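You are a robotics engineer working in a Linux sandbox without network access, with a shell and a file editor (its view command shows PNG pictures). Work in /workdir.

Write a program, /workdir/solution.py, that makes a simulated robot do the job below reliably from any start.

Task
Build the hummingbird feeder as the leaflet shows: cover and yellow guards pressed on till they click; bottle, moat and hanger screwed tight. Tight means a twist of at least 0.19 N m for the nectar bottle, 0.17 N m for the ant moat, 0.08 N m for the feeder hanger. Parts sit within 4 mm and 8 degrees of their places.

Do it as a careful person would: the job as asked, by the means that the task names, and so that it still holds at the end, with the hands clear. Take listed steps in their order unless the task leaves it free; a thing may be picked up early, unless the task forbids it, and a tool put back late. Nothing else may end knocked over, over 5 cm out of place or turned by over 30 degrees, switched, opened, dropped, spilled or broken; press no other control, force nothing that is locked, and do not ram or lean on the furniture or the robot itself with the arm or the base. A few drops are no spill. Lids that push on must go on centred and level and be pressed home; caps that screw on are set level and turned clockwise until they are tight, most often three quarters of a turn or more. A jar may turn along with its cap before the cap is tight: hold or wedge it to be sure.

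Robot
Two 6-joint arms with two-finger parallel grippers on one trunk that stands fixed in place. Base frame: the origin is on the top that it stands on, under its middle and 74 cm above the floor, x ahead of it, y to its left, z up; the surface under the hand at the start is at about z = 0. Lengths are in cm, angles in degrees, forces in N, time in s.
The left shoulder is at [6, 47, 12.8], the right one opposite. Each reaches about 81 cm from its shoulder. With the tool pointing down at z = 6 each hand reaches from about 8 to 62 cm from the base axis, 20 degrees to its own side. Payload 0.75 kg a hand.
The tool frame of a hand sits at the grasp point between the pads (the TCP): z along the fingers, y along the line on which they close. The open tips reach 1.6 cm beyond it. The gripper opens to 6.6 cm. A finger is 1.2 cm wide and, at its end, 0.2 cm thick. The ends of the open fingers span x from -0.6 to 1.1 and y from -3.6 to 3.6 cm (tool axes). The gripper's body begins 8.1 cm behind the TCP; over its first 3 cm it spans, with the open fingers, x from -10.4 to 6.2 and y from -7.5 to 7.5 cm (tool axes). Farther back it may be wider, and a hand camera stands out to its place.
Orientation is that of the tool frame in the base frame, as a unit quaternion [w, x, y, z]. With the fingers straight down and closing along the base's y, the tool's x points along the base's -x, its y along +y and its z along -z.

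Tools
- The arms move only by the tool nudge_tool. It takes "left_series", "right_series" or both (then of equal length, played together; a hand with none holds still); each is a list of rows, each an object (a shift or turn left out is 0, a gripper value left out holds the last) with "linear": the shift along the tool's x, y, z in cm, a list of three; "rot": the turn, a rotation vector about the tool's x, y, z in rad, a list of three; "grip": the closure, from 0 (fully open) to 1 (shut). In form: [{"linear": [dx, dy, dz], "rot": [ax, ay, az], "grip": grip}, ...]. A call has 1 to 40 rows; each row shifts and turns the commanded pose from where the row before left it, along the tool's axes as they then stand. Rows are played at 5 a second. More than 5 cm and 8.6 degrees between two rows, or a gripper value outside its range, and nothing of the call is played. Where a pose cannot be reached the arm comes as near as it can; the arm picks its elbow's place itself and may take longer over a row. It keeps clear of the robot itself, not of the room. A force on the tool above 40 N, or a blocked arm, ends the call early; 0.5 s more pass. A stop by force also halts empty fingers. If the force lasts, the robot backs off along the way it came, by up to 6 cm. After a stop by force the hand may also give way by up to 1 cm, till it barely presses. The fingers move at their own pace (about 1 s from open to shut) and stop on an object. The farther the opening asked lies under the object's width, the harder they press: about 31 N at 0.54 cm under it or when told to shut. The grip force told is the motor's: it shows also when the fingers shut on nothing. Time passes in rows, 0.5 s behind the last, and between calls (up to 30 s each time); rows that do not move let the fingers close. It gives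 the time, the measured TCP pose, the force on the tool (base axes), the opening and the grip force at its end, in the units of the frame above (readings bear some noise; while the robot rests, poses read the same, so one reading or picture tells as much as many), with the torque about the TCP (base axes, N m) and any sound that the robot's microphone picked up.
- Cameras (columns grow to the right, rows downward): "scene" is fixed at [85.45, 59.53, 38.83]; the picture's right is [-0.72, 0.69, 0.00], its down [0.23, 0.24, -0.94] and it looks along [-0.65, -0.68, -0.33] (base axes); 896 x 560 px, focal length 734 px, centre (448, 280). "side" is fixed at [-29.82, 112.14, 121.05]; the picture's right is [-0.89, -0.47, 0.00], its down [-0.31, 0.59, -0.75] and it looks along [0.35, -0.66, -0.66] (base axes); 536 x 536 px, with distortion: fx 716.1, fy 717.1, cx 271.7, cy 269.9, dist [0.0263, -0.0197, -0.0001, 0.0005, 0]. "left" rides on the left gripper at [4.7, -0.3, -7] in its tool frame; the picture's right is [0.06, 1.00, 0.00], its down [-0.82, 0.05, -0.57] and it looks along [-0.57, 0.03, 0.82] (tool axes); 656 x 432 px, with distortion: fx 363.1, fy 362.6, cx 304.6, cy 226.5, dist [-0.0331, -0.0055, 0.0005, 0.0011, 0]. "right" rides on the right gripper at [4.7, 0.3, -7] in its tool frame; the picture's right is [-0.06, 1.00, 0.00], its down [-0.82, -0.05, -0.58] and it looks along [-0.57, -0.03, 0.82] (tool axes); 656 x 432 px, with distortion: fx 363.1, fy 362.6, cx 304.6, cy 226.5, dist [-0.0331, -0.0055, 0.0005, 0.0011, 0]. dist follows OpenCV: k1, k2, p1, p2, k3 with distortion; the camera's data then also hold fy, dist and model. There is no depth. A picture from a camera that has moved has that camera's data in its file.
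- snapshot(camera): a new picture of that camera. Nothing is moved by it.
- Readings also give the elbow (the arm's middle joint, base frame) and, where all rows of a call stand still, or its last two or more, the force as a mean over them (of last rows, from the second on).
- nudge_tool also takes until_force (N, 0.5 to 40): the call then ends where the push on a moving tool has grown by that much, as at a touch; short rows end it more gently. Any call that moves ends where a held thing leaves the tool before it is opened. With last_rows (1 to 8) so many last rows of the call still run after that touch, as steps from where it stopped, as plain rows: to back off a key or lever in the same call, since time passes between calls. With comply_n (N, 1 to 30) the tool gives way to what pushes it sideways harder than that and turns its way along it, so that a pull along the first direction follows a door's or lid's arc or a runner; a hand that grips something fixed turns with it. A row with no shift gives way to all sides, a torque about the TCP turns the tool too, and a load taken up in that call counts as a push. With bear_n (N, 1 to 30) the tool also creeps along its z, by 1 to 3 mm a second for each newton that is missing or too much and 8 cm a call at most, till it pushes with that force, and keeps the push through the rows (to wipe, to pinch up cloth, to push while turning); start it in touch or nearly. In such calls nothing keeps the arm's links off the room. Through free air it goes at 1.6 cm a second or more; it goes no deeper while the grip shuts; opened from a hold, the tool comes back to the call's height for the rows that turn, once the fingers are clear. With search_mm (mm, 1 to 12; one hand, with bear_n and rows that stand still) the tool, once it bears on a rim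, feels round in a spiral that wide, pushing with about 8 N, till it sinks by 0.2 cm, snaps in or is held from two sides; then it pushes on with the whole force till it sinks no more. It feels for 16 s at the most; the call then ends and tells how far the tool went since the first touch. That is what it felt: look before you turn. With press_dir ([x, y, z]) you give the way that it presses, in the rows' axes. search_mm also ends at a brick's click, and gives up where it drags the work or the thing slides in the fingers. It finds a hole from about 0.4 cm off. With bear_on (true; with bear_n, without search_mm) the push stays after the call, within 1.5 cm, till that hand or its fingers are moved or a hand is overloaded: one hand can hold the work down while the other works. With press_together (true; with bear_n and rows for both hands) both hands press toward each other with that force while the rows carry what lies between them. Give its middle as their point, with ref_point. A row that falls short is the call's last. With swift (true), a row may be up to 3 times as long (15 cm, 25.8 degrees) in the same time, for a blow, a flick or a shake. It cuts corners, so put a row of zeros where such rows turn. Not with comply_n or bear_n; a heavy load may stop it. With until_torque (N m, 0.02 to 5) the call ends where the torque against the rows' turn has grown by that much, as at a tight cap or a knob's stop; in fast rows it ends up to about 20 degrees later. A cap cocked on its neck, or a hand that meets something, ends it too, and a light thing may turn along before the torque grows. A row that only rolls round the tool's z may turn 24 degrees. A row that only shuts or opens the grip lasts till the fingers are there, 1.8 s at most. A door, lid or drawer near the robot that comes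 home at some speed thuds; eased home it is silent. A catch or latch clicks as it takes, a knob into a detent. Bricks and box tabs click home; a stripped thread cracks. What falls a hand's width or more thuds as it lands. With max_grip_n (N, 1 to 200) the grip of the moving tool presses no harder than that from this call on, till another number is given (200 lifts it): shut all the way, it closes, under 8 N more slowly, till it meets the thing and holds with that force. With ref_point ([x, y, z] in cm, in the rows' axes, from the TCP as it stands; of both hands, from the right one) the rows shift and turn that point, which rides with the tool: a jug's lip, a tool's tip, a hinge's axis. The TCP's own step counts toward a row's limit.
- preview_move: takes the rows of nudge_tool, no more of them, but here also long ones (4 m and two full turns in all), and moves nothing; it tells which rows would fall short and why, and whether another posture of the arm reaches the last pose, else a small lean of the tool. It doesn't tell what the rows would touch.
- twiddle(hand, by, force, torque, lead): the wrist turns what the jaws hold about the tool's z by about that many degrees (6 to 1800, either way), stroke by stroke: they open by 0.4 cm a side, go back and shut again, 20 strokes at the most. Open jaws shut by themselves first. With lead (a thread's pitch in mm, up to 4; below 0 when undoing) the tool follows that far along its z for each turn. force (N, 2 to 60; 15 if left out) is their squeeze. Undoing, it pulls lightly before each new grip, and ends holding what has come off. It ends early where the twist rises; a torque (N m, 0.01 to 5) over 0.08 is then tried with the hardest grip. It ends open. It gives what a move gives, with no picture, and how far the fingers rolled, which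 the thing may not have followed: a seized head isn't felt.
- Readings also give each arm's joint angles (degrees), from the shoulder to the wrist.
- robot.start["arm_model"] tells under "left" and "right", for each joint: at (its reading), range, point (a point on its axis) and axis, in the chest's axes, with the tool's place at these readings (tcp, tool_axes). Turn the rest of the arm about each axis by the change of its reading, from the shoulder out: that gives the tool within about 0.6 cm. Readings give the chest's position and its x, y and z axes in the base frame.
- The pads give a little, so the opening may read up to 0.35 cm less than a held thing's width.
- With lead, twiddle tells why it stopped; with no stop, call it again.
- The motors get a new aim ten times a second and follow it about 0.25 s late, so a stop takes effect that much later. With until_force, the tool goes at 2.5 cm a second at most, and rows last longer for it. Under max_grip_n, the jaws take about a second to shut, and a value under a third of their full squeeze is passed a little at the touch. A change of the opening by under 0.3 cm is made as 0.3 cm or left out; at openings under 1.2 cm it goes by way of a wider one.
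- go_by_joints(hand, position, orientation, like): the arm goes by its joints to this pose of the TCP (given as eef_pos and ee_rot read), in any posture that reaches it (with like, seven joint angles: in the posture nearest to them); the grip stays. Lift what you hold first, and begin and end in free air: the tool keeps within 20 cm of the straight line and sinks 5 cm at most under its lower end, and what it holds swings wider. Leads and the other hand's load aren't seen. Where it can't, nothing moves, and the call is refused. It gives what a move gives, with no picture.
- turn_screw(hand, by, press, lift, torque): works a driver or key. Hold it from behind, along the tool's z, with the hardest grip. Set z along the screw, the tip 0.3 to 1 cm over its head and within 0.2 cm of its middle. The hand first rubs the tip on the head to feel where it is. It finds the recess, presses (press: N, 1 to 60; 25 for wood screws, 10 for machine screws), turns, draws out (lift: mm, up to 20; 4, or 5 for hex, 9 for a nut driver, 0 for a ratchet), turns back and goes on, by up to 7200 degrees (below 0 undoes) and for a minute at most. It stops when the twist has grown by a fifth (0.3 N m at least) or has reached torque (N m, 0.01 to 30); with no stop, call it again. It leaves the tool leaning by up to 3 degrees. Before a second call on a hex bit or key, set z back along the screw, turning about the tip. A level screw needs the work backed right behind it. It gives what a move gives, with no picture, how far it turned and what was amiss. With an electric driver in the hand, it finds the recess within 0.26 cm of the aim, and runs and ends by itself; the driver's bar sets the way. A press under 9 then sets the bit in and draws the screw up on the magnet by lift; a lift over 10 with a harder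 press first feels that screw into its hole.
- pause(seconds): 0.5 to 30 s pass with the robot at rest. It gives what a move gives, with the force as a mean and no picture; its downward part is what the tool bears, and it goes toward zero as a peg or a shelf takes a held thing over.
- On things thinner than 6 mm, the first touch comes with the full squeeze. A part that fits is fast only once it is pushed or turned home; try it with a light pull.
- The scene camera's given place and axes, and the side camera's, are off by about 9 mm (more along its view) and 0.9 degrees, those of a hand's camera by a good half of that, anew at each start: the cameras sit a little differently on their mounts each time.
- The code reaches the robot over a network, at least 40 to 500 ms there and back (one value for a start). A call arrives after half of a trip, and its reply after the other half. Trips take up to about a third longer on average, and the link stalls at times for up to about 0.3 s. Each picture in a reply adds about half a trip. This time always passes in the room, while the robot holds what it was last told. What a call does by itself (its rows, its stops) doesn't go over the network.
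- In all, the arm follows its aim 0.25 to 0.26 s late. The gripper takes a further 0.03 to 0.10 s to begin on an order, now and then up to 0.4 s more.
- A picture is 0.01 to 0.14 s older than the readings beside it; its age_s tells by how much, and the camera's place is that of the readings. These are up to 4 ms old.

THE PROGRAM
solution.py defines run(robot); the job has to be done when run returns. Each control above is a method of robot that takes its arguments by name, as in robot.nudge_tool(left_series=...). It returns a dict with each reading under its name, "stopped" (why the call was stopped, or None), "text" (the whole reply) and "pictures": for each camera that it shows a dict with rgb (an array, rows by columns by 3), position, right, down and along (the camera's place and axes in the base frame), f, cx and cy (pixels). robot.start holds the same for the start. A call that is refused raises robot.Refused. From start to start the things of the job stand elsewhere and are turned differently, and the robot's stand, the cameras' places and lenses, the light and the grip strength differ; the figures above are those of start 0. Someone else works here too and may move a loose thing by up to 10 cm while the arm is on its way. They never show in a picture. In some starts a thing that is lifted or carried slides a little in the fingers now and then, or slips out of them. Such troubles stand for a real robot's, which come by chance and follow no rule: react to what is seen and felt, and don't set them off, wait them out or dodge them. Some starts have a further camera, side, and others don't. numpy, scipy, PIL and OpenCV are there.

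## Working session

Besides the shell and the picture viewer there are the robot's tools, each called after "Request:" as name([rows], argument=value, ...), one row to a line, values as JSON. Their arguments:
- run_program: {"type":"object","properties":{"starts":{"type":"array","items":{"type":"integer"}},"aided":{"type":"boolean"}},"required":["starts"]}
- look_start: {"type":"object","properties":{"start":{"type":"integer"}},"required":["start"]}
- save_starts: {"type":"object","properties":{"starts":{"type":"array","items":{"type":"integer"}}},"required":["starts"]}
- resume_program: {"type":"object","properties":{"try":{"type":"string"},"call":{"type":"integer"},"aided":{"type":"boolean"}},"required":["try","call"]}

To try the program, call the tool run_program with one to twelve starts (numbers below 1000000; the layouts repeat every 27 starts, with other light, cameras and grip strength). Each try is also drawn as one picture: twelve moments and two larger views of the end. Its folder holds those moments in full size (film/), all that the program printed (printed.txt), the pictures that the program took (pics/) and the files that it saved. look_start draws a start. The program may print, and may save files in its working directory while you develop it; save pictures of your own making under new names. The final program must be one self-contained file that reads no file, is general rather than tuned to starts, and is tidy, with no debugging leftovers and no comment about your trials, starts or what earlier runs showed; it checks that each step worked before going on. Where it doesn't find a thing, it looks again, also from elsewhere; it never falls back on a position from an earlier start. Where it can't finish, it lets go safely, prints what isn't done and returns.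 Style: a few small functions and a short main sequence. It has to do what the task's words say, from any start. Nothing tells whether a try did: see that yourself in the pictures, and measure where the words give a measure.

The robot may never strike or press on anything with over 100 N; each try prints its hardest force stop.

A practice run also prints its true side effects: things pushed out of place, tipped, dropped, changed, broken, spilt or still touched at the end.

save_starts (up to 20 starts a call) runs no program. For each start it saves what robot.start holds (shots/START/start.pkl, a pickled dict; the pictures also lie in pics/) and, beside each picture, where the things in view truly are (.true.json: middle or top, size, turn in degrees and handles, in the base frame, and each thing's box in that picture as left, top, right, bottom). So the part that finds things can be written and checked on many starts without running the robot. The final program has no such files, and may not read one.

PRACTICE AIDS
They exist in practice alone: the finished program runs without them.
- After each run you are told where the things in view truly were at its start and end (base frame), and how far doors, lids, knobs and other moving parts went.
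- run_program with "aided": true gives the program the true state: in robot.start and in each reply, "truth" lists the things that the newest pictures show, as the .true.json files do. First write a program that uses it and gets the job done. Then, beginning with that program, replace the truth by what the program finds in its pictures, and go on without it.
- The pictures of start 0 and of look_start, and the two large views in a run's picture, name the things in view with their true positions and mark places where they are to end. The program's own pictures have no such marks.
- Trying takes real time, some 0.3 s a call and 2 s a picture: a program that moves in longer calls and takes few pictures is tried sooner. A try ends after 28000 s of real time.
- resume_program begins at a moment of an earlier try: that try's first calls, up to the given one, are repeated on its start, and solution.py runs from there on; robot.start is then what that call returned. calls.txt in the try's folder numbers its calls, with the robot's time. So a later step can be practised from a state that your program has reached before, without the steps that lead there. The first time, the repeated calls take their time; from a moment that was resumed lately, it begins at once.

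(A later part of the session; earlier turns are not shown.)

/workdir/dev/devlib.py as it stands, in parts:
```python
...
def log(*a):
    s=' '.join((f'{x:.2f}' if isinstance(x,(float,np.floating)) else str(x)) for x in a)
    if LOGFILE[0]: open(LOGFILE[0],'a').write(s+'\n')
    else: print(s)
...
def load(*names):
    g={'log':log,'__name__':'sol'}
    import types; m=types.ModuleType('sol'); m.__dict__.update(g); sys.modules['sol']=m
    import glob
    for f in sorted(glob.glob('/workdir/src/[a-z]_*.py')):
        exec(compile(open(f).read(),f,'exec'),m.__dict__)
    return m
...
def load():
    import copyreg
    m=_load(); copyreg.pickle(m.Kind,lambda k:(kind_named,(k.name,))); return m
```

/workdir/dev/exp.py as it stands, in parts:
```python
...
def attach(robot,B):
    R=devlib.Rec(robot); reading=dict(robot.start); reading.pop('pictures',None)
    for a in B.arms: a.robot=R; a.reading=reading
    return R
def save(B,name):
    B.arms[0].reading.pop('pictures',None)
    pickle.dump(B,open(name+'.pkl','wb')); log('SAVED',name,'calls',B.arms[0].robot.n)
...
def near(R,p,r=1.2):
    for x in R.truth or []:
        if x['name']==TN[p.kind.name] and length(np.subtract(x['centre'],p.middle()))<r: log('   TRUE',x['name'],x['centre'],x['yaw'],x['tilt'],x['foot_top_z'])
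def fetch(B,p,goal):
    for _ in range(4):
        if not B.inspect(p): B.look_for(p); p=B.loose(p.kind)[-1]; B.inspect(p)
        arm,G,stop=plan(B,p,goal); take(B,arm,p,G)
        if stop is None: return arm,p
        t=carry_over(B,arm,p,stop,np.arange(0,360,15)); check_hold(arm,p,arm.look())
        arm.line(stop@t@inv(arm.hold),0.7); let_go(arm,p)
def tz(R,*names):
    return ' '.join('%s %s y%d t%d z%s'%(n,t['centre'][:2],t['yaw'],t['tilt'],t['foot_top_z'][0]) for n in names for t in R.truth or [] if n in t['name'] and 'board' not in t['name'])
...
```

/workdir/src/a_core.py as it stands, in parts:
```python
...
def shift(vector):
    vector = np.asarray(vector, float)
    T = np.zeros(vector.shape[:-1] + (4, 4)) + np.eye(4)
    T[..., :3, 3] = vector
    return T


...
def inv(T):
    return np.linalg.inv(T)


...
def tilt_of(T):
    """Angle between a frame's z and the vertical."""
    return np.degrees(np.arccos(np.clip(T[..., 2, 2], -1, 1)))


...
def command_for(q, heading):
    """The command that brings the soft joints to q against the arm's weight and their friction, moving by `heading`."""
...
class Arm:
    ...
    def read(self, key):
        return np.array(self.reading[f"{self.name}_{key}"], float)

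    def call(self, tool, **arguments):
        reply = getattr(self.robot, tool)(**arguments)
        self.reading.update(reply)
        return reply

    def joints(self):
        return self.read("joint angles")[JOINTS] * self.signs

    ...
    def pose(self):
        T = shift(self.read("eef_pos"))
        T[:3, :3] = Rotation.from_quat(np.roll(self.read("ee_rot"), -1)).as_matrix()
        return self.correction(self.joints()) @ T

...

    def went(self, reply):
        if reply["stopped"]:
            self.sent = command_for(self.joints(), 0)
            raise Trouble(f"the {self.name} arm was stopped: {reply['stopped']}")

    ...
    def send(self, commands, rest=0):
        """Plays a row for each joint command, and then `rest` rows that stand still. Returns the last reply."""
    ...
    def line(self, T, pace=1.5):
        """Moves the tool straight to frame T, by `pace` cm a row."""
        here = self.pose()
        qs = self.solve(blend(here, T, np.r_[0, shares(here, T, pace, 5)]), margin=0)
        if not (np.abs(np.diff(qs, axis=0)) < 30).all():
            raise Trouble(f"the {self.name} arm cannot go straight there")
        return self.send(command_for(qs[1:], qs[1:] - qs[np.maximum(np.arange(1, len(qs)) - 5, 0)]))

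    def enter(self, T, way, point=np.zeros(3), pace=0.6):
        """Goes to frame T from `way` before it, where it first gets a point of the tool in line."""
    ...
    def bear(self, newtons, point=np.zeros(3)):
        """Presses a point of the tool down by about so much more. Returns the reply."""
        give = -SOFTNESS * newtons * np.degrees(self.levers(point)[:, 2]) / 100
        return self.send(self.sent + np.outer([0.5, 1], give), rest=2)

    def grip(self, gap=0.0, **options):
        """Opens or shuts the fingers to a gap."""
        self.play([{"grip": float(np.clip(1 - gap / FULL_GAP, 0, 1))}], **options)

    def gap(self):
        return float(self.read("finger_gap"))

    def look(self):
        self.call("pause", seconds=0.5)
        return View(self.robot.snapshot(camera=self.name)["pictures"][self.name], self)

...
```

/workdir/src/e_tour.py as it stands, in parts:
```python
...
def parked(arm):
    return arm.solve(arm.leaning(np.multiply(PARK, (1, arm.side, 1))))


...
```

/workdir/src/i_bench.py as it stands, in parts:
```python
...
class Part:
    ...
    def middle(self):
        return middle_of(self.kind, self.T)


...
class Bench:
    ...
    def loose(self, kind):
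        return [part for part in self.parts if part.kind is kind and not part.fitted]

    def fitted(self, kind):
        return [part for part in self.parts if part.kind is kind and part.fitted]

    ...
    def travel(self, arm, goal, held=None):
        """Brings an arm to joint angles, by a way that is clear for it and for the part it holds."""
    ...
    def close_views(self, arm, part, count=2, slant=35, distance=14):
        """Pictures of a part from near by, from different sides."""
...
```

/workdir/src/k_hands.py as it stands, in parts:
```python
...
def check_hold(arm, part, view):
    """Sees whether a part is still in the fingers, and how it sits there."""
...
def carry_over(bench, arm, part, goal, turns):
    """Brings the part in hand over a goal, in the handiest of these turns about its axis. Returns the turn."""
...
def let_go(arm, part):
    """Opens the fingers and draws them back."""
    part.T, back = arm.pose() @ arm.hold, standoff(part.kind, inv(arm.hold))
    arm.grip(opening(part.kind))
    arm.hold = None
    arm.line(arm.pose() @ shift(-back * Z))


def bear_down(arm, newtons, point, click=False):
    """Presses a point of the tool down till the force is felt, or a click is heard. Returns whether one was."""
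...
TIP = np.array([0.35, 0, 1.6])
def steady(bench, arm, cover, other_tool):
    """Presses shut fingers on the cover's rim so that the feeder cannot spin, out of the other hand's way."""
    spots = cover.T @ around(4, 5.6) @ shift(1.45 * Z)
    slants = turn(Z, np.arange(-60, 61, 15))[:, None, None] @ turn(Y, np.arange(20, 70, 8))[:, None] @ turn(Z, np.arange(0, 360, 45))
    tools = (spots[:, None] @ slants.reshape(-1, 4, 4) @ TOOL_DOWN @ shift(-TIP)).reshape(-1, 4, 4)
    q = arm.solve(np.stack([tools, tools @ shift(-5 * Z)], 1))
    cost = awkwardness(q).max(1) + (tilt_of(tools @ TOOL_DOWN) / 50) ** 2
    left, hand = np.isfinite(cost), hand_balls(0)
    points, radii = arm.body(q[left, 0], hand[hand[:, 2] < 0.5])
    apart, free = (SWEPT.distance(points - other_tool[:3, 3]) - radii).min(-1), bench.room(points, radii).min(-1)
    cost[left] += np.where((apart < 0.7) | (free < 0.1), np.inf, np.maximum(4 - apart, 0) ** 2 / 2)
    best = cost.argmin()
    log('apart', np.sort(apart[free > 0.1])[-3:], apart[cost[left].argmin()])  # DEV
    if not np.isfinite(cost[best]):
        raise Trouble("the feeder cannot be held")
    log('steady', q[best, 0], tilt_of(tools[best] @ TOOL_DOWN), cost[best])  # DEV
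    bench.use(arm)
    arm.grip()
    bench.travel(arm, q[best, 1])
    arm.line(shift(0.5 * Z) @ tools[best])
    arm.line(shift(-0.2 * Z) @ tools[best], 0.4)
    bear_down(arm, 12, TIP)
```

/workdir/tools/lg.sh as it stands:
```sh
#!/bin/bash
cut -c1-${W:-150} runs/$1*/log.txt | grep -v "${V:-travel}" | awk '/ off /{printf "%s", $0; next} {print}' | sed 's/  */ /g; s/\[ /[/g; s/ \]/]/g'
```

```bash
cd /workdir; W=200 tools/lg.sh 020 | sed 's/\[29[^]]*\]//g; s/t0 z2.4 basin//; s/t0 z0.0//'
```

```text
apart [4.41 4.42 4.49] 3.25
steady [-40.52 42.83 74.5 -58.96 69.24 -24.46] 52.00 1.65
 bear 7.97 [35.53 -0.34 4.8]
 bear 12.01 [35.56 -0.37 4.78]
 off [-0.02 0.08 0.11]SAVED cd calls 11
q6 -134.1 lag 0.3 z 14.89 5.40 0.10 bottle  y81 t0 z4.2 cover  y-66   y-91 
q6 -104.5 lag 0.7 z 14.87 6.80 0.06 bottle  y51 t0 z4.2 cover  y-66   y-91 
q6 -74.3 lag 0.5 z 14.84 5.20 0.07 bottle  y21 t0 z4.1 cover  y-66   y-91 
q6 -44.5 lag 0.7 z 14.82 6.60 0.09 bottle  y-9 t0 z4.1 cover  y-66   y-91 
q6 -14.2 lag 0.4 z 14.78 4.80 0.09 bottle  y-39 t0 z4.1 cover  y-66   y-91 
q6 15.9 lag 0.3 z 14.76 8.00 0.09 bottle  y-69 t0 z4.1 cover  y-66   y-91 
q6 45.7 lag 0.5 z 14.73 3.90 0.04 bottle  y-99 t0 z4.0 cover  y-66   y-91 
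q6 75.8 lag 0.4 z 14.71 6.20 0.08 bottle  y-129 t0 z4.0 cover  y-66   y-91 
q6 105.7 lag 0.5 z 14.69 4.70 0.05 bottle  y-159 t0 z4.0 cover  y-66   y-91 
q6 135.6 lag 0.6 z 14.66 4.80 0.08 bottle  y171 t0 z4.0 cover  y-66   y-91 
q6 165.5 lag 0.7 z 14.64 4.00 0.07 bottle  y141 t0 z3.9 cover  y-66   y-91 
q6 -124.5 lag 0.7 z 14.41 2.40 0.12 bottle  y112 t0 z3.9 cover  y-66   y-92 
q6 -94.6 lag 0.8 z 14.37 1.30 0.08 bottle  y82 t0 z3.9 cover  y-66   y-91 
q6 -64.2 lag 0.4 z 14.34 1.00 0.07 bottle  y51 t0 z3.9 cover  y-66   y-91 
q6 -34.2 lag 0.4 z 14.30 2.60 0.10 bottle  y21 t0 z3.8 cover  y-66   y-91 
q6 -4.3 lag 0.5 z 14.27 1.00 0.11 bottle  y-9 t0 z3.8 cover  y-66   y-91 
q6 25.5 lag 0.7 z 14.28 2.60 0.05 bottle  y-39 t0 z3.8 cover  y-66   y-91 
q6 55.5 lag 0.7 z 14.28 -0.20 0.00 bottle  y-69 t1 z3.8 cover  y-67   y-92 
q6 85.5 lag 0.7 z 14.29 2.30 0.08 bottle  y-99 t1 z3.8 cover  y-67 t1 z2.4 basin  y-92 t1 z0.0
q6 115.5 lag 0.7 z 14.28 -0.30 0.04 bottle  y-129 t1 z3.8 cover  y-67 t1 z2.4 basin  y-93 t1 z0.0
q6 145.5 lag 0.7 z 14.23 -0.60 0.05 bottle  y-159 t1 z3.7 cover  y-68 t1 z2.4 basin  y-93 t1 z0.0
q6 175.2 lag 1.0 z 14.21 3.10 0.06 bottle  y172 t1 z3.7 cover  y-68 t1 z2.4 basin  y-93 t1 z0.0
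q6 -114.8 lag 1.0 z 14.22 0.60 0.10 bottle  y143 t0 z3.7 cover  y-67   y-93 
q6 -85.0 lag 1.2 z 14.21 0.20 0.33 bottle  y114 t0 z3.6 cover  y-70   y-96 
q6 -80.0 lag 1.2 z 14.21 -0.10 0.38 bottle  y109 t0 z3.6 cover  y-71   y-96 
q6 -75.3 lag 1.5 z 14.20 -0.20 0.36 bottle  y104 t0 z3.6 cover  y-72   y-98 
q6 -70.3 lag 1.5 z 14.20 0.50 0.55 bottle [28.9, -3.0] y99 t0 z3.6 cover [28.9, -3.0] y-77  [28.9, -2.9] y-102 
q6 -64.8 lag 1.0 z 14.20 -0.10 0.27 bottle [28.7, -2.9] y94 t0 z3.6 cover [28.7, -2.9] y-82  [28.7, -2.9] y-108 
q6 -59.7 lag 0.9 z 14.20 2.70 0.23 bottle [28.6, -2.8] y89 t0 z3.6 cover [28.5, -2.8] y-87  [28.5, -2.8] y-112 
q6 -54.6 lag 0.8 z 14.20 1.60 0.09 bottle [28.8, -3.0] y84 t0 z3.6 cover [28.7, -3.0] y-92  [28.7, -3.0] y-118 
q6 -24.7 lag 0.9 z 14.19 1.30 0.04 bottle [28.8, -3.1] y54 t0 z3.6 cover [28.8, -3.1] y-122  [28.8, -3.1] y-148 
q6 5.5 lag 0.7 z 14.20 1.40 0.10 bottle [28.7, -3.1] y23 t0 z3.6 cover [28.7, -3.1] y-153  [28.7, -3.1] y-178 
q6 35.1 lag 1.1 z 14.24 1.80 0.10 bottle [28.7, -3.1] y-6 t1 z3.7 cover [28.7, -3.1] y178  [28.7, -3.2] y152 
q6 65.2 lag 1.0 z 14.23 2.30 0.09 bottle [28.7, -3.1] y-36 t1 z3.7 cover [28.7, -3.1] y148 t1 z2.4 basin [28.7, -3.2] y122 t1 z0.0
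q6 95.3 lag 0.9 z 14.27 2.80 0.10 bottle [28.7, -3.1] y-66 t1 z3.7 cover [28.6, -3.2] y117 t1 z2.4 basin [28.6, -3.2] y92 t1 z-0.1
q6 125.3 lag 0.9 z 14.29 2.50 0.12 bottle [28.8, -3.0] y-96 t1 z3.7 cover [28.7, -3.1] y88 t1 z2.3 basin [28.7, -3.1] y62 t1 z0.0
q6 155.3 lag 0.9 z 14.24 3.10 0.11 bottle [28.9, -3.0] y-126 t1 z3.6 cover [28.8, -3.0] y57 t1 z2.4 basin [28.8, -3.0] y32 t1 z0.0
q6 174.7 lag 11.5 z 14.23 5.40 0.23 bottle [28.9, -3.0] y-146 t1 z3.6 cover [28.9, -2.9] y38  [28.9, -2.9] y13 
q6 -115.2 lag 11.4 z 14.22 3.70 0.13 bottle [28.9, -3.2] y-174 t0 z3.6 cover [28.9, -3.2] y10  [28.9, -3.2] y-15 
q6 -85.5 lag 11.7 z 14.23 0.50 0.13 bottle [28.8, -3.1] y157 t1 z3.6 cover [28.8, -3.1] y-19 t1 z2.4 basin [28.8, -3.1] y-45 
q6 -55.3 lag 11.5 z 14.27 -0.30 0.10 bottle [28.9, -3.1] y127 t1 z3.7 cover [28.8, -3.1] y-49 t1 z2.4 basin [28.7, -3.1] y-75 t1 z0.0
q6 -25.5 lag 11.7 z 14.26 1.70 0.28 bottle [28.9, -3.0] y97 t1 z3.6 cover [28.9, -3.0] y-79 t1 z2.4 basin [28.8, -3.0] y-104 t1 z0.0
q6 -20.3 lag 11.5 z 14.24 0.60 0.19 bottle [28.9, -3.1] y92 t1 z3.7 cover [28.9, -3.1] y-84 t1 z2.4 basin [28.8, -3.1] y-110 t1 z0.0
q6 -16.1 lag 12.3 z 14.26 2.70 0.37 bottle [28.9, -2.9] y88 t1 z3.6 cover [28.8, -2.9] y-88 t1 z2.4 basin [28.8, -2.8] y-114 t1 z0.0
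q6 -10.3 lag 11.5 z 14.27 0.10 0.09 bottle  y82 t1 z3.7 cover  y-94 t1 z2.4 basin  y-120 t1 z0.0
```

```bash
cd /workdir; sed -i 's/around(4, 5.6) @ shift(1.45/around(4, 5.1) @ shift(1.45/; s/bear_down(arm, 12, TIP)/bear_down(arm, 17, TIP)/' src/k_hands.py; sed -i 's/    def went(self, reply):/    def went(self, reply):/' src/a_core.py
cat > solution.py <<'E'
import sys; sys.path.insert(0,'/workdir/dev')
from exp import *
def run(robot):
    B=pickle.load(open('/workdir/runs/020_start27/cd.pkl','rb')); R=attach(robot,B); left,arm=B.arms; R.snapshot(camera='scene')
    left.bear(6,TIP); p=B.fitted(BOTTLE)[0]
    arm.send([arm.sent+[0,0,0,0,0,20*k] for k in range(1,8)])
    for i in range(3):
        r=arm.call('twiddle',hand='right',by=1000,force=30,torque=0.28,lead=3); log(arm.joints()[5],arm.pose()[:3,3],arm.gap(),r['time_s'],tz(R,'bottle','cover'))
        if r['stopped']: break
    arm.sent=command_for(arm.joints(),0); arm.grip(6.6); arm.line(shift(6*Z)@arm.pose()); B.travel(arm,parked(arm)); left.line(left.pose()@shift(-5*Z))
    p.T=shift(p.T[:3,3]*[1,1,0]+3.6*Z); vs=B.close_views(left,p,slant=60); p.T,q=fit(BOTTLE,vs,p.T,(1,1,1,.001,.001,10),.6); log('RESULT',q,p.T[:3,3]); near(R,p)
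    b=p; p=B.loose(MOAT)[0]; goal=b.T@shift(12.8*Z); arm,p=fetch(B,p,goal)
    t=carry_over(B,arm,p,goal,np.arange(0,360,15)); v=arm.look(); check_hold(arm,p,v); near(R,p,3); log('est',p.middle(),tilt_of(p.T))
    tool=goal@t@inv(arm.hold); tip=arm.hold[:3,3]
    arm.enter(tool,-1.0*Z,tip,0.4); log('down',(arm.pose()@arm.hold)[:3,3],arm.read('ft_force'))
    bear_down(arm,5,tip); log((arm.pose()@arm.hold)[:3,3]); near(R,p,3)
    arm.bear(-5,tip); let_go(arm,p); 
    vs=B.close_views(arm,p,slant=70); T,q=fit(MOAT,vs,p.T,(1,1,1,10,10,10),.6); log('RESULT',q,T[:3,3],tilt_of(T)); p.T=T; p.fitted=True; near(R,p)
    save(B,'ce')
E
```

```text
(no output)
```

Request:
resume_program(try="020_start27", call=389, aided=true)

```text
start 27: the program crashed; ended at 541 s after 34 calls; force stops 0; side effects: none; picture: runs/021_start27/film.png
truly, at the start (base frame, cm): feeder basin middle [29.5, -3.5, 1.5], turned -90.0 degrees; perch ring middle [28.4, -23.7, 0.8], turned -83.0 degrees; plastic flower middle [8.8, -0.9, 0.8], turned -61.0 degrees; plastic flower middle [30.2, 23.9, 1.5], turned -89.0 degrees; plastic flower middle [21.9, 16.1, 1.5], turned 48.0 degrees; plastic flower middle [12.1, -7.6, 0.8], turned 31.0 degrees; feeder cover middle [44.5, -14.0, 1.6], turned -90.0 degrees; bee guard middle [36.4, 37.3, 0.8], turned 127.0 degrees; bee guard middle [24.3, 28.4, 1.5], turned -4.0 degrees; bee guard middle [19.1, 3.7, 0.8], turned 107.0 degrees; bee guard middle [39.4, -4.5, 0.8], turned -81.0 degrees; nectar bottle middle [50.5, 16.3, 2.7], turned -98.0 degrees; ant moat middle [39.5, 21.2, 2.7], turned -90.0 degrees; feeder hanger middle [48.3, 2.9, 1.1], turned 153.0 degrees; bottle board middle [39.5, 20.0, 1.2], turned -90.0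 degrees; flower board middle [26.7, 20.6, 0.8], turned -89.0 degrees
truly, at the end (base frame, cm): feeder basin middle [29.2, -2.8, 1.5], turned -99.0 degrees; perch ring middle [29.3, -2.8, 1.5], turned -70.0 degrees; plastic flower middle [26.9, -7.2, 4.4], turned -56.0 degrees; plastic flower middle [31.6, 1.6, 4.4], turned -90.0 degrees; plastic flower middle [24.8, -0.4, 4.4], turned 32.0 degrees; plastic flower middle [33.6, -5.2, 4.4], turned -15.0 degrees; feeder cover middle [29.2, -2.8, 4.0], turned -73.0 degrees; bee guard middle [36.4, 37.3, 0.8], turned 127.0 degrees; bee guard middle [24.3, 28.6, 1.5], turned -4.0 degrees; bee guard middle [19.1, 3.7, 0.8], turned 107.0 degrees; bee guard middle [39.4, -4.5, 0.8], turned -81.0 degrees; nectar bottle middle [29.2, -2.8, 10.3], turned 103.0 degrees; ant moat middle [40.3, 16.9, 3.5], turned -76.0 degrees; feeder hanger middle [48.3, 2.9, 1.1], turned 153.0 degrees; bottle board middle [39.5, 20.0, 1.2], turned -90.0 degrees; flower board middle [26.8, 20.7, 0.8], turned -89.0 degrees
Traceback (most recent call last):
  File "solution.py", line 13, in run
    t=carry_over(B,arm,p,goal,np.arange(0,360,15)); v=arm.look(); check_hold(arm,p,v); near(R,p,3); log('est',p.middle(),tilt_of(p.T))
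  File "/workdir/src/k_hands.py", line 47, in carry_over
    bench.travel(arm, q[best], part)
    ~~~~~~~~~~~~^^^^^^^^^^^^^^^^^^^^
  File "/workdir/src/i_bench.py", line 75, in travel
    arm.swing(q)
    ~~~~~~~~~^^^
  File "/workdir/src/a_core.py", line 218, in swing
    self.went(reply)
    ~~~~~~~~~^^^^^^^
  File "/workdir/src/a_core.py", line 202, in went
    raise Trouble(f"the {self.name} arm was stopped: {reply['stopped']}")
sol.Trouble: the left arm was stopped: stopped (left hand): the held thing left the tool; the commanded pose is now the measured one
```

```bash
cd /workdir; W=330 tools/lg.sh 021
```

```text
 [4 twiddle] the twist at the wrist rose to the torque asked for | fingers rolled: 711.0 | strokes: 7 | stopped: the twist at the wrist rose to the torque asked for
11.10 [29.33 -2.68 13.07] 6.59 506.00 bottle [29.2, -2.9] y102 t0 z3.6 cover [29.1, -2.9] y-74 t0 z2.4
RESULT 0.86 [29. -3.08 3.6]
 TRUE nectar bottle [29.2, -2.8, 10.3] 103.00 0 [3.6, 17.0]
inspect ant moat 0.91 moved [-0.01 -0.03 -0.] tilt 0.00 at [39.38 20.9 2.72]
plan ant moat left pitch -15 cost 0.28 stop None
 confirm ant moat 1.02 [-0.01 -0.02 -0.01 -0. -0. 0.07]
 off [0.11 -0.02 0.06] off [0.05 -0.05 0.08] at grasp [-0.07 -0.07 -0.01 0.05 0.1 0.2] [-1.1 -0.6 0.6]
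 gripped 5.07 33.3 [-1.2 0.3 0.3]
 hold ant moat 1.48 gap 5.07 [-0.03 0.13 0.1 -0.12 0.08 0.02]
 [34 go_by_joints] stopped (left hand): the held thing left the tool; the commanded pose is now the measured one | stopped (left hand): the held thing left the tool; the commanded pose is now the measured one
```

```bash
cd /workdir; wc -l src/*.py dev/*.py; cat src/a_core.py
```

```text
  276 src/a_core.py
   97 src/b_shapes.py
   94 src/c_view.py
   87 src/d_calib.py
   23 src/e_tour.py
   52 src/f_fit.py
   59 src/g_parts.py
  165 src/h_find.py
  144 src/i_bench.py
   88 src/j_plan.py
  102 src/k_hands.py
   14 dev/a.py
   38 dev/devlib.py
   46 dev/dims.py
   27 dev/exp.py
   16 dev/findtest.py
   53 dev/fit1.py
   19 dev/fit2.py
   57 dev/fit3.py
   40 dev/kin.py
   15 dev/lay.py
   35 dev/ov.py
   27 dev/plantest.py
   43 dev/prof.py
   47 dev/sfm.py
   78 dev/sfm2.py
   27 dev/tips.py
 1769 total
from functools import cached_property, lru_cache

import cv2
import numpy as np
from scipy.optimize import least_squares
from scipy.spatial import cKDTree
from scipy.spatial.distance import cdist
from scipy.spatial.transform import Rotation

cv2.setNumThreads(1)
X, Y, Z = np.eye(3)


class Trouble(Exception):
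    """A step did not work out."""


# ---------------------------------------------------------------- frames (4 x 4, cm, degrees)

def turn(axis, degrees):
    """Frame(s) turned about an axis through the origin."""
    return spin(np.multiply.outer(degrees, axis))


def spin(vector):
    """Frame(s) turned by a rotation vector."""
    vector = np.asarray(vector, float)
    T = np.zeros(vector.shape[:-1] + (4, 4))
    T[..., :3, :3] = Rotation.from_rotvec(vector.reshape(-1, 3), degrees=True).as_matrix().reshape(vector.shape + (3,))
    T[..., 3, 3] = 1
    return T


def shift(vector):
    vector = np.asarray(vector, float)
    T = np.zeros(vector.shape[:-1] + (4, 4)) + np.eye(4)
    T[..., :3, 3] = vector
    return T


def frame(six):
    """Frame from a shift and a rotation vector."""
    return shift(six[..., :3]) @ spin(six[..., 3:])


def six_of(T):
    return np.r_[T[:3, 3], Rotation.from_matrix(T[:3, :3]).as_rotvec(degrees=True)]


def inv(T):
    return np.linalg.inv(T)


def carry(T, points):
    """Points taken from frame T to the frame that T is given in."""
    return points @ np.swapaxes(T[..., :3, :3], -1, -2) + T[..., None, :3, 3]


def blend(A, B, parts):
    """Frames on the straight way from A to B."""
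    parts = np.asarray(parts, float)[:, None]
    return shift(parts * (B[:3, 3] - A[:3, 3])) @ A @ spin(parts * six_of(inv(A) @ B)[3:])


def shares(A, B, cm, degrees):
    """Shares of the way from frame A to B, at steps no longer than these."""
    way = six_of(inv(A) @ B)
    count = int(max(length(way[:3]) / cm, length(way[3:]) / degrees)) + 1
    return np.arange(1, count + 1) / count


def length(v):
    return np.linalg.norm(v, axis=-1)


def unit(v):
    return v / length(v)[..., None]


def wrap(angle, period=360.0):
    return (angle + period / 2) % period - period / 2


def azimuth(v):
    return np.degrees(np.arctan2(v[..., 1], v[..., 0]))


def tilt_of(T):
    """Angle between a frame's z and the vertical."""
    return np.degrees(np.arccos(np.clip(T[..., 2, 2], -1, 1)))


TOOL_DOWN = turn(Y, 180)


# ---------------------------------------------------------------- arms

UPPER_ARM, FOREARM, HAND = np.array([6.0, 0.0, 30.0]), 30.0, 20.0
JOINTS = [0, 1, 3, 4, 5, 6]
FULL_GAP = 6.6
SOFTNESS = np.array([0.16, 0.16, 0.16, 0.5, 0.5, 0.5])      # degrees that each joint gives per N m


def links(q):
    """Elbow, wrist and tool frames, from the shoulder, at joint angles q."""
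    q = np.moveaxis(q, -1, 0)
    elbow = turn(Z, q[0]) @ turn(Y, q[1]) @ shift(UPPER_ARM) @ turn(Y, q[2])
    wrist = elbow @ shift(FOREARM * Z) @ turn(Z, q[3]) @ turn(Y, q[4])
    return elbow, wrist, wrist @ turn(Z, q[5]) @ shift(HAND * Z)


def angles_for(T):
    """Joint angles for tool frame(s) T, given from the shoulder; NaN out of reach."""
    w = T[..., :3, 3] - HAND * T[..., :3, 2]
    upper, rake = length(UPPER_ARM), np.arctan2(UPPER_ARM[0], UPPER_ARM[2])
    cos_bend = (length(w) ** 2 - upper ** 2 - FOREARM ** 2) / (2 * upper * FOREARM)
    bend = np.arccos(np.clip(cos_bend, -1, 1))
    lift = np.arctan2(length(w[..., :2]), w[..., 2]) - np.arctan2(FOREARM * np.sin(bend), upper + FOREARM * np.cos(bend))
    M = turn(Y, -np.degrees(lift + bend)) @ turn(Z, -azimuth(w)) @ T
    side = np.where(M[..., 0, 2] < 0, -1, 1)
    q = np.stack([np.arctan2(w[..., 1], w[..., 0]), lift - rake, bend + rake,
                  np.arctan2(side * M[..., 1, 2], side * M[..., 0, 2]), side * np.arccos(np.clip(M[..., 2, 2], -1, 1)),
                  np.arctan2(side * M[..., 2, 1], -side * M[..., 2, 0])], -1)
    return np.where(np.abs(cos_bend)[..., None] < 1, np.degrees(q), np.nan)


def command_for(q, heading):
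    """The command that brings the soft joints to q against the arm's weight and their friction, moving by `heading`."""
    elbow, wrist, tool = links(q)
    out = turn(Z, q[..., 0])[..., :3, 0]
    hand = tool[..., :3, 3] - 11 * tool[..., :3, 2] - 0.8 * tool[..., :3, 0]
    e, w, h = [(p * out).sum(-1) for p in (elbow[..., :3, 3], wrist[..., :3, 3], hand)]
    at_elbow = 0.037 * (w - e) + 0.083 * (h - e)
    at_shoulder = at_elbow + 0.196 * e
    at_wrist = 0.083 * np.cross(hand - wrist[..., :3, 3], wrist[..., :3, 1])[..., 2]
    none = np.zeros_like(e)
    torque = np.stack([none, at_shoulder, at_elbow, none, at_wrist, none], -1)
    friction = [0.2, 0.12, 0.12, 0.12, 0.12, 0.25] + 0.07 * np.abs(torque)
    return q - SOFTNESS * torque + friction * np.tanh(heading / 0.1)


class Arm:
    """One arm. Its frames are true ones: readings and commands pass through its calibration."""

    def __init__(self, robot, name, reading):
        self.robot, self.name, self.reading = robot, name, reading
        model = robot.start["arm_model"][name]
        self.side = 1 if name == "left" else -1
        self.signs = np.array([-self.side, 1, 1, -self.side, 1, -self.side])
        self.limits = np.array(model["range"])[JOINTS]
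        self.shoulder = shift(np.add(model["point"][1], robot.start["chest position"]))
        self.errors = np.zeros(18)      # joint offsets, camera mount, shoulder place
        self.cast = np.ones(3)          # colour gains of its camera
        self.sent = None                # the joint angles last commanded
        self.hold = None                # the frame of the part that it holds, from the tool

    def read(self, key):
        return np.array(self.reading[f"{self.name}_{key}"], float)

    def call(self, tool, **arguments):
        reply = getattr(self.robot, tool)(**arguments)
        self.reading.update(reply)
        return reply

    def joints(self):
        return self.read("joint angles")[JOINTS] * self.signs

    def tool_at(self, q, errors=None):
        errors = self.errors if errors is None else errors
        return self.shoulder @ frame(errors[12:]) @ links(q + errors[:6])[2]

    def body(self, q, hand):
        """Middles and radii of balls that cover the forearm and the hand."""
        forearm = self.shoulder @ links(q + self.errors[:6])[0]
        points = np.concatenate([carry(forearm, FOREARM_BALLS[:, :3]), carry(self.tool_at(q), hand[:, :3])], -2)
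        return points, np.r_[FOREARM_BALLS[:, 3], hand[:, 3]]

    def correction(self, q, errors=None):
        """What takes a frame read at joint angles q to the true one."""
        return self.tool_at(q, errors) @ inv(self.shoulder @ links(q)[2])

    def pose(self):
        T = shift(self.read("eef_pos"))
        T[:3, :3] = Rotation.from_quat(np.roll(self.read("ee_rot"), -1)).as_matrix()
        return self.correction(self.joints()) @ T

    def solve(self, T, margin=3.0):
        """Joint readings that put the tool at frame(s) T; NaN where there are none."""
        q = angles_for(inv(self.shoulder @ frame(self.errors[12:])) @ T) - self.errors[:6]
        q[..., 5] = wrap(q[..., 5])
        fits = (q > self.limits[:, 0] + margin) & (q < self.limits[:, 1] - margin)
        return np.where(fits.all(-1, keepdims=True) & (q[..., 2:3] > 25), q, np.nan)

    def levers(self, point):
        """How far a point that rides with the tool goes for a degree of each joint."""
        q = self.joints()
        return (carry(self.tool_at(q + 0.1 * np.eye(6)), point[None])[:, 0] - carry(self.tool_at(q), point[None])) / 0.1

    def went(self, reply):
        if reply["stopped"]:
            self.sent = command_for(self.joints(), 0)
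            raise Trouble(f"the {self.name} arm was stopped: {reply['stopped']}")

    def swing(self, q, halvings=3):
        """Goes through free air by the joints; in shorter legs if the whole way is refused."""
        sent = command_for(q, q - self.joints())
        goal = self.shoulder @ links(sent)[2]
        quat = np.roll(Rotation.from_matrix(goal[:3, :3]).as_quat(), 1)
        try:
            reply = self.call("go_by_joints", hand=self.name, position=goal[:3, 3].tolist(), orientation=quat.tolist(),
                              like=np.insert(q * self.signs, 2, 0).tolist())
        except self.robot.Refused:
            if not halvings:
                raise Trouble(f"the {self.name} arm cannot go there") from None
            self.swing((self.joints() + q) / 2, halvings - 1)
            return self.swing(q, halvings - 1)
        self.sent = sent
        self.went(reply)

    def play(self, rows, **options):
        return self.call("nudge_tool", **{self.name + "_series": rows}, **options)

    def send(self, commands, rest=0):
        """Plays a row for each joint command, and then `rest` rows that stand still. Returns the last reply."""
        frames = [links(self.sent)[2]]
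        for T in links(np.array(commands))[2]:
            frames += list(blend(frames[-1], T, shares(frames[-1], T, 4.5, 8)))
        steps = [six_of(inv(a) @ b) for a, b in zip(frames, frames[1:])] + [np.zeros(6)] * rest
        rows = [{"linear": s[:3].tolist(), "rot": np.radians(s[3:]).tolist()} for s in steps]
        for first in range(0, len(rows), 40):
            reply = self.play(rows[first:first + 40])
            self.went(reply)
        self.sent = commands[-1]
        return reply

    def line(self, T, pace=1.5):
        """Moves the tool straight to frame T, by `pace` cm a row."""
        here = self.pose()
        qs = self.solve(blend(here, T, np.r_[0, shares(here, T, pace, 5)]), margin=0)
        if not (np.abs(np.diff(qs, axis=0)) < 30).all():
            raise Trouble(f"the {self.name} arm cannot go straight there")
        return self.send(command_for(qs[1:], qs[1:] - qs[np.maximum(np.arange(1, len(qs)) - 5, 0)]))

    def enter(self, T, way, point=np.zeros(3), pace=0.6):
        """Goes to frame T from `way` before it, where it first gets a point of the tool in line."""
        before, bias = shift(-way) @ T, np.zeros(3)
        for _ in range(4):
            self.line(shift(bias) @ before)
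            off = (carry(before, point[None]) - carry(self.pose(), point[None]))[0]
            log('    off', off)  # DEV
            bias += 0.4 * off
            if length(np.cross(off, unit(way))) < 0.1:
                break
        return self.line(shift(bias) @ T, pace)

    def bear(self, newtons, point=np.zeros(3)):
        """Presses a point of the tool down by about so much more. Returns the reply."""
        give = -SOFTNESS * newtons * np.degrees(self.levers(point)[:, 2]) / 100
        return self.send(self.sent + np.outer([0.5, 1], give), rest=2)

    def grip(self, gap=0.0, **options):
        """Opens or shuts the fingers to a gap."""
        self.play([{"grip": float(np.clip(1 - gap / FULL_GAP, 0, 1))}], **options)

    def gap(self):
        return float(self.read("finger_gap"))

    def look(self):
        self.call("pause", seconds=0.5)
        return View(self.robot.snapshot(camera=self.name)["pictures"][self.name], self)

    def leaning(self, point, lean=0.0, yaw=0.0, bank=0.0):
        """The tool pointing down at a point, leaning away from the shoulder; mirrored between the arms."""
        out = azimuth(np.asarray(point) - self.shoulder[:3, 3])
        return (shift(point) @ turn(Z, out) @ turn(Y, -lean) @ turn(X, self.side * bank)
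                @ turn(Z, self.side * yaw) @ TOOL_DOWN)
```

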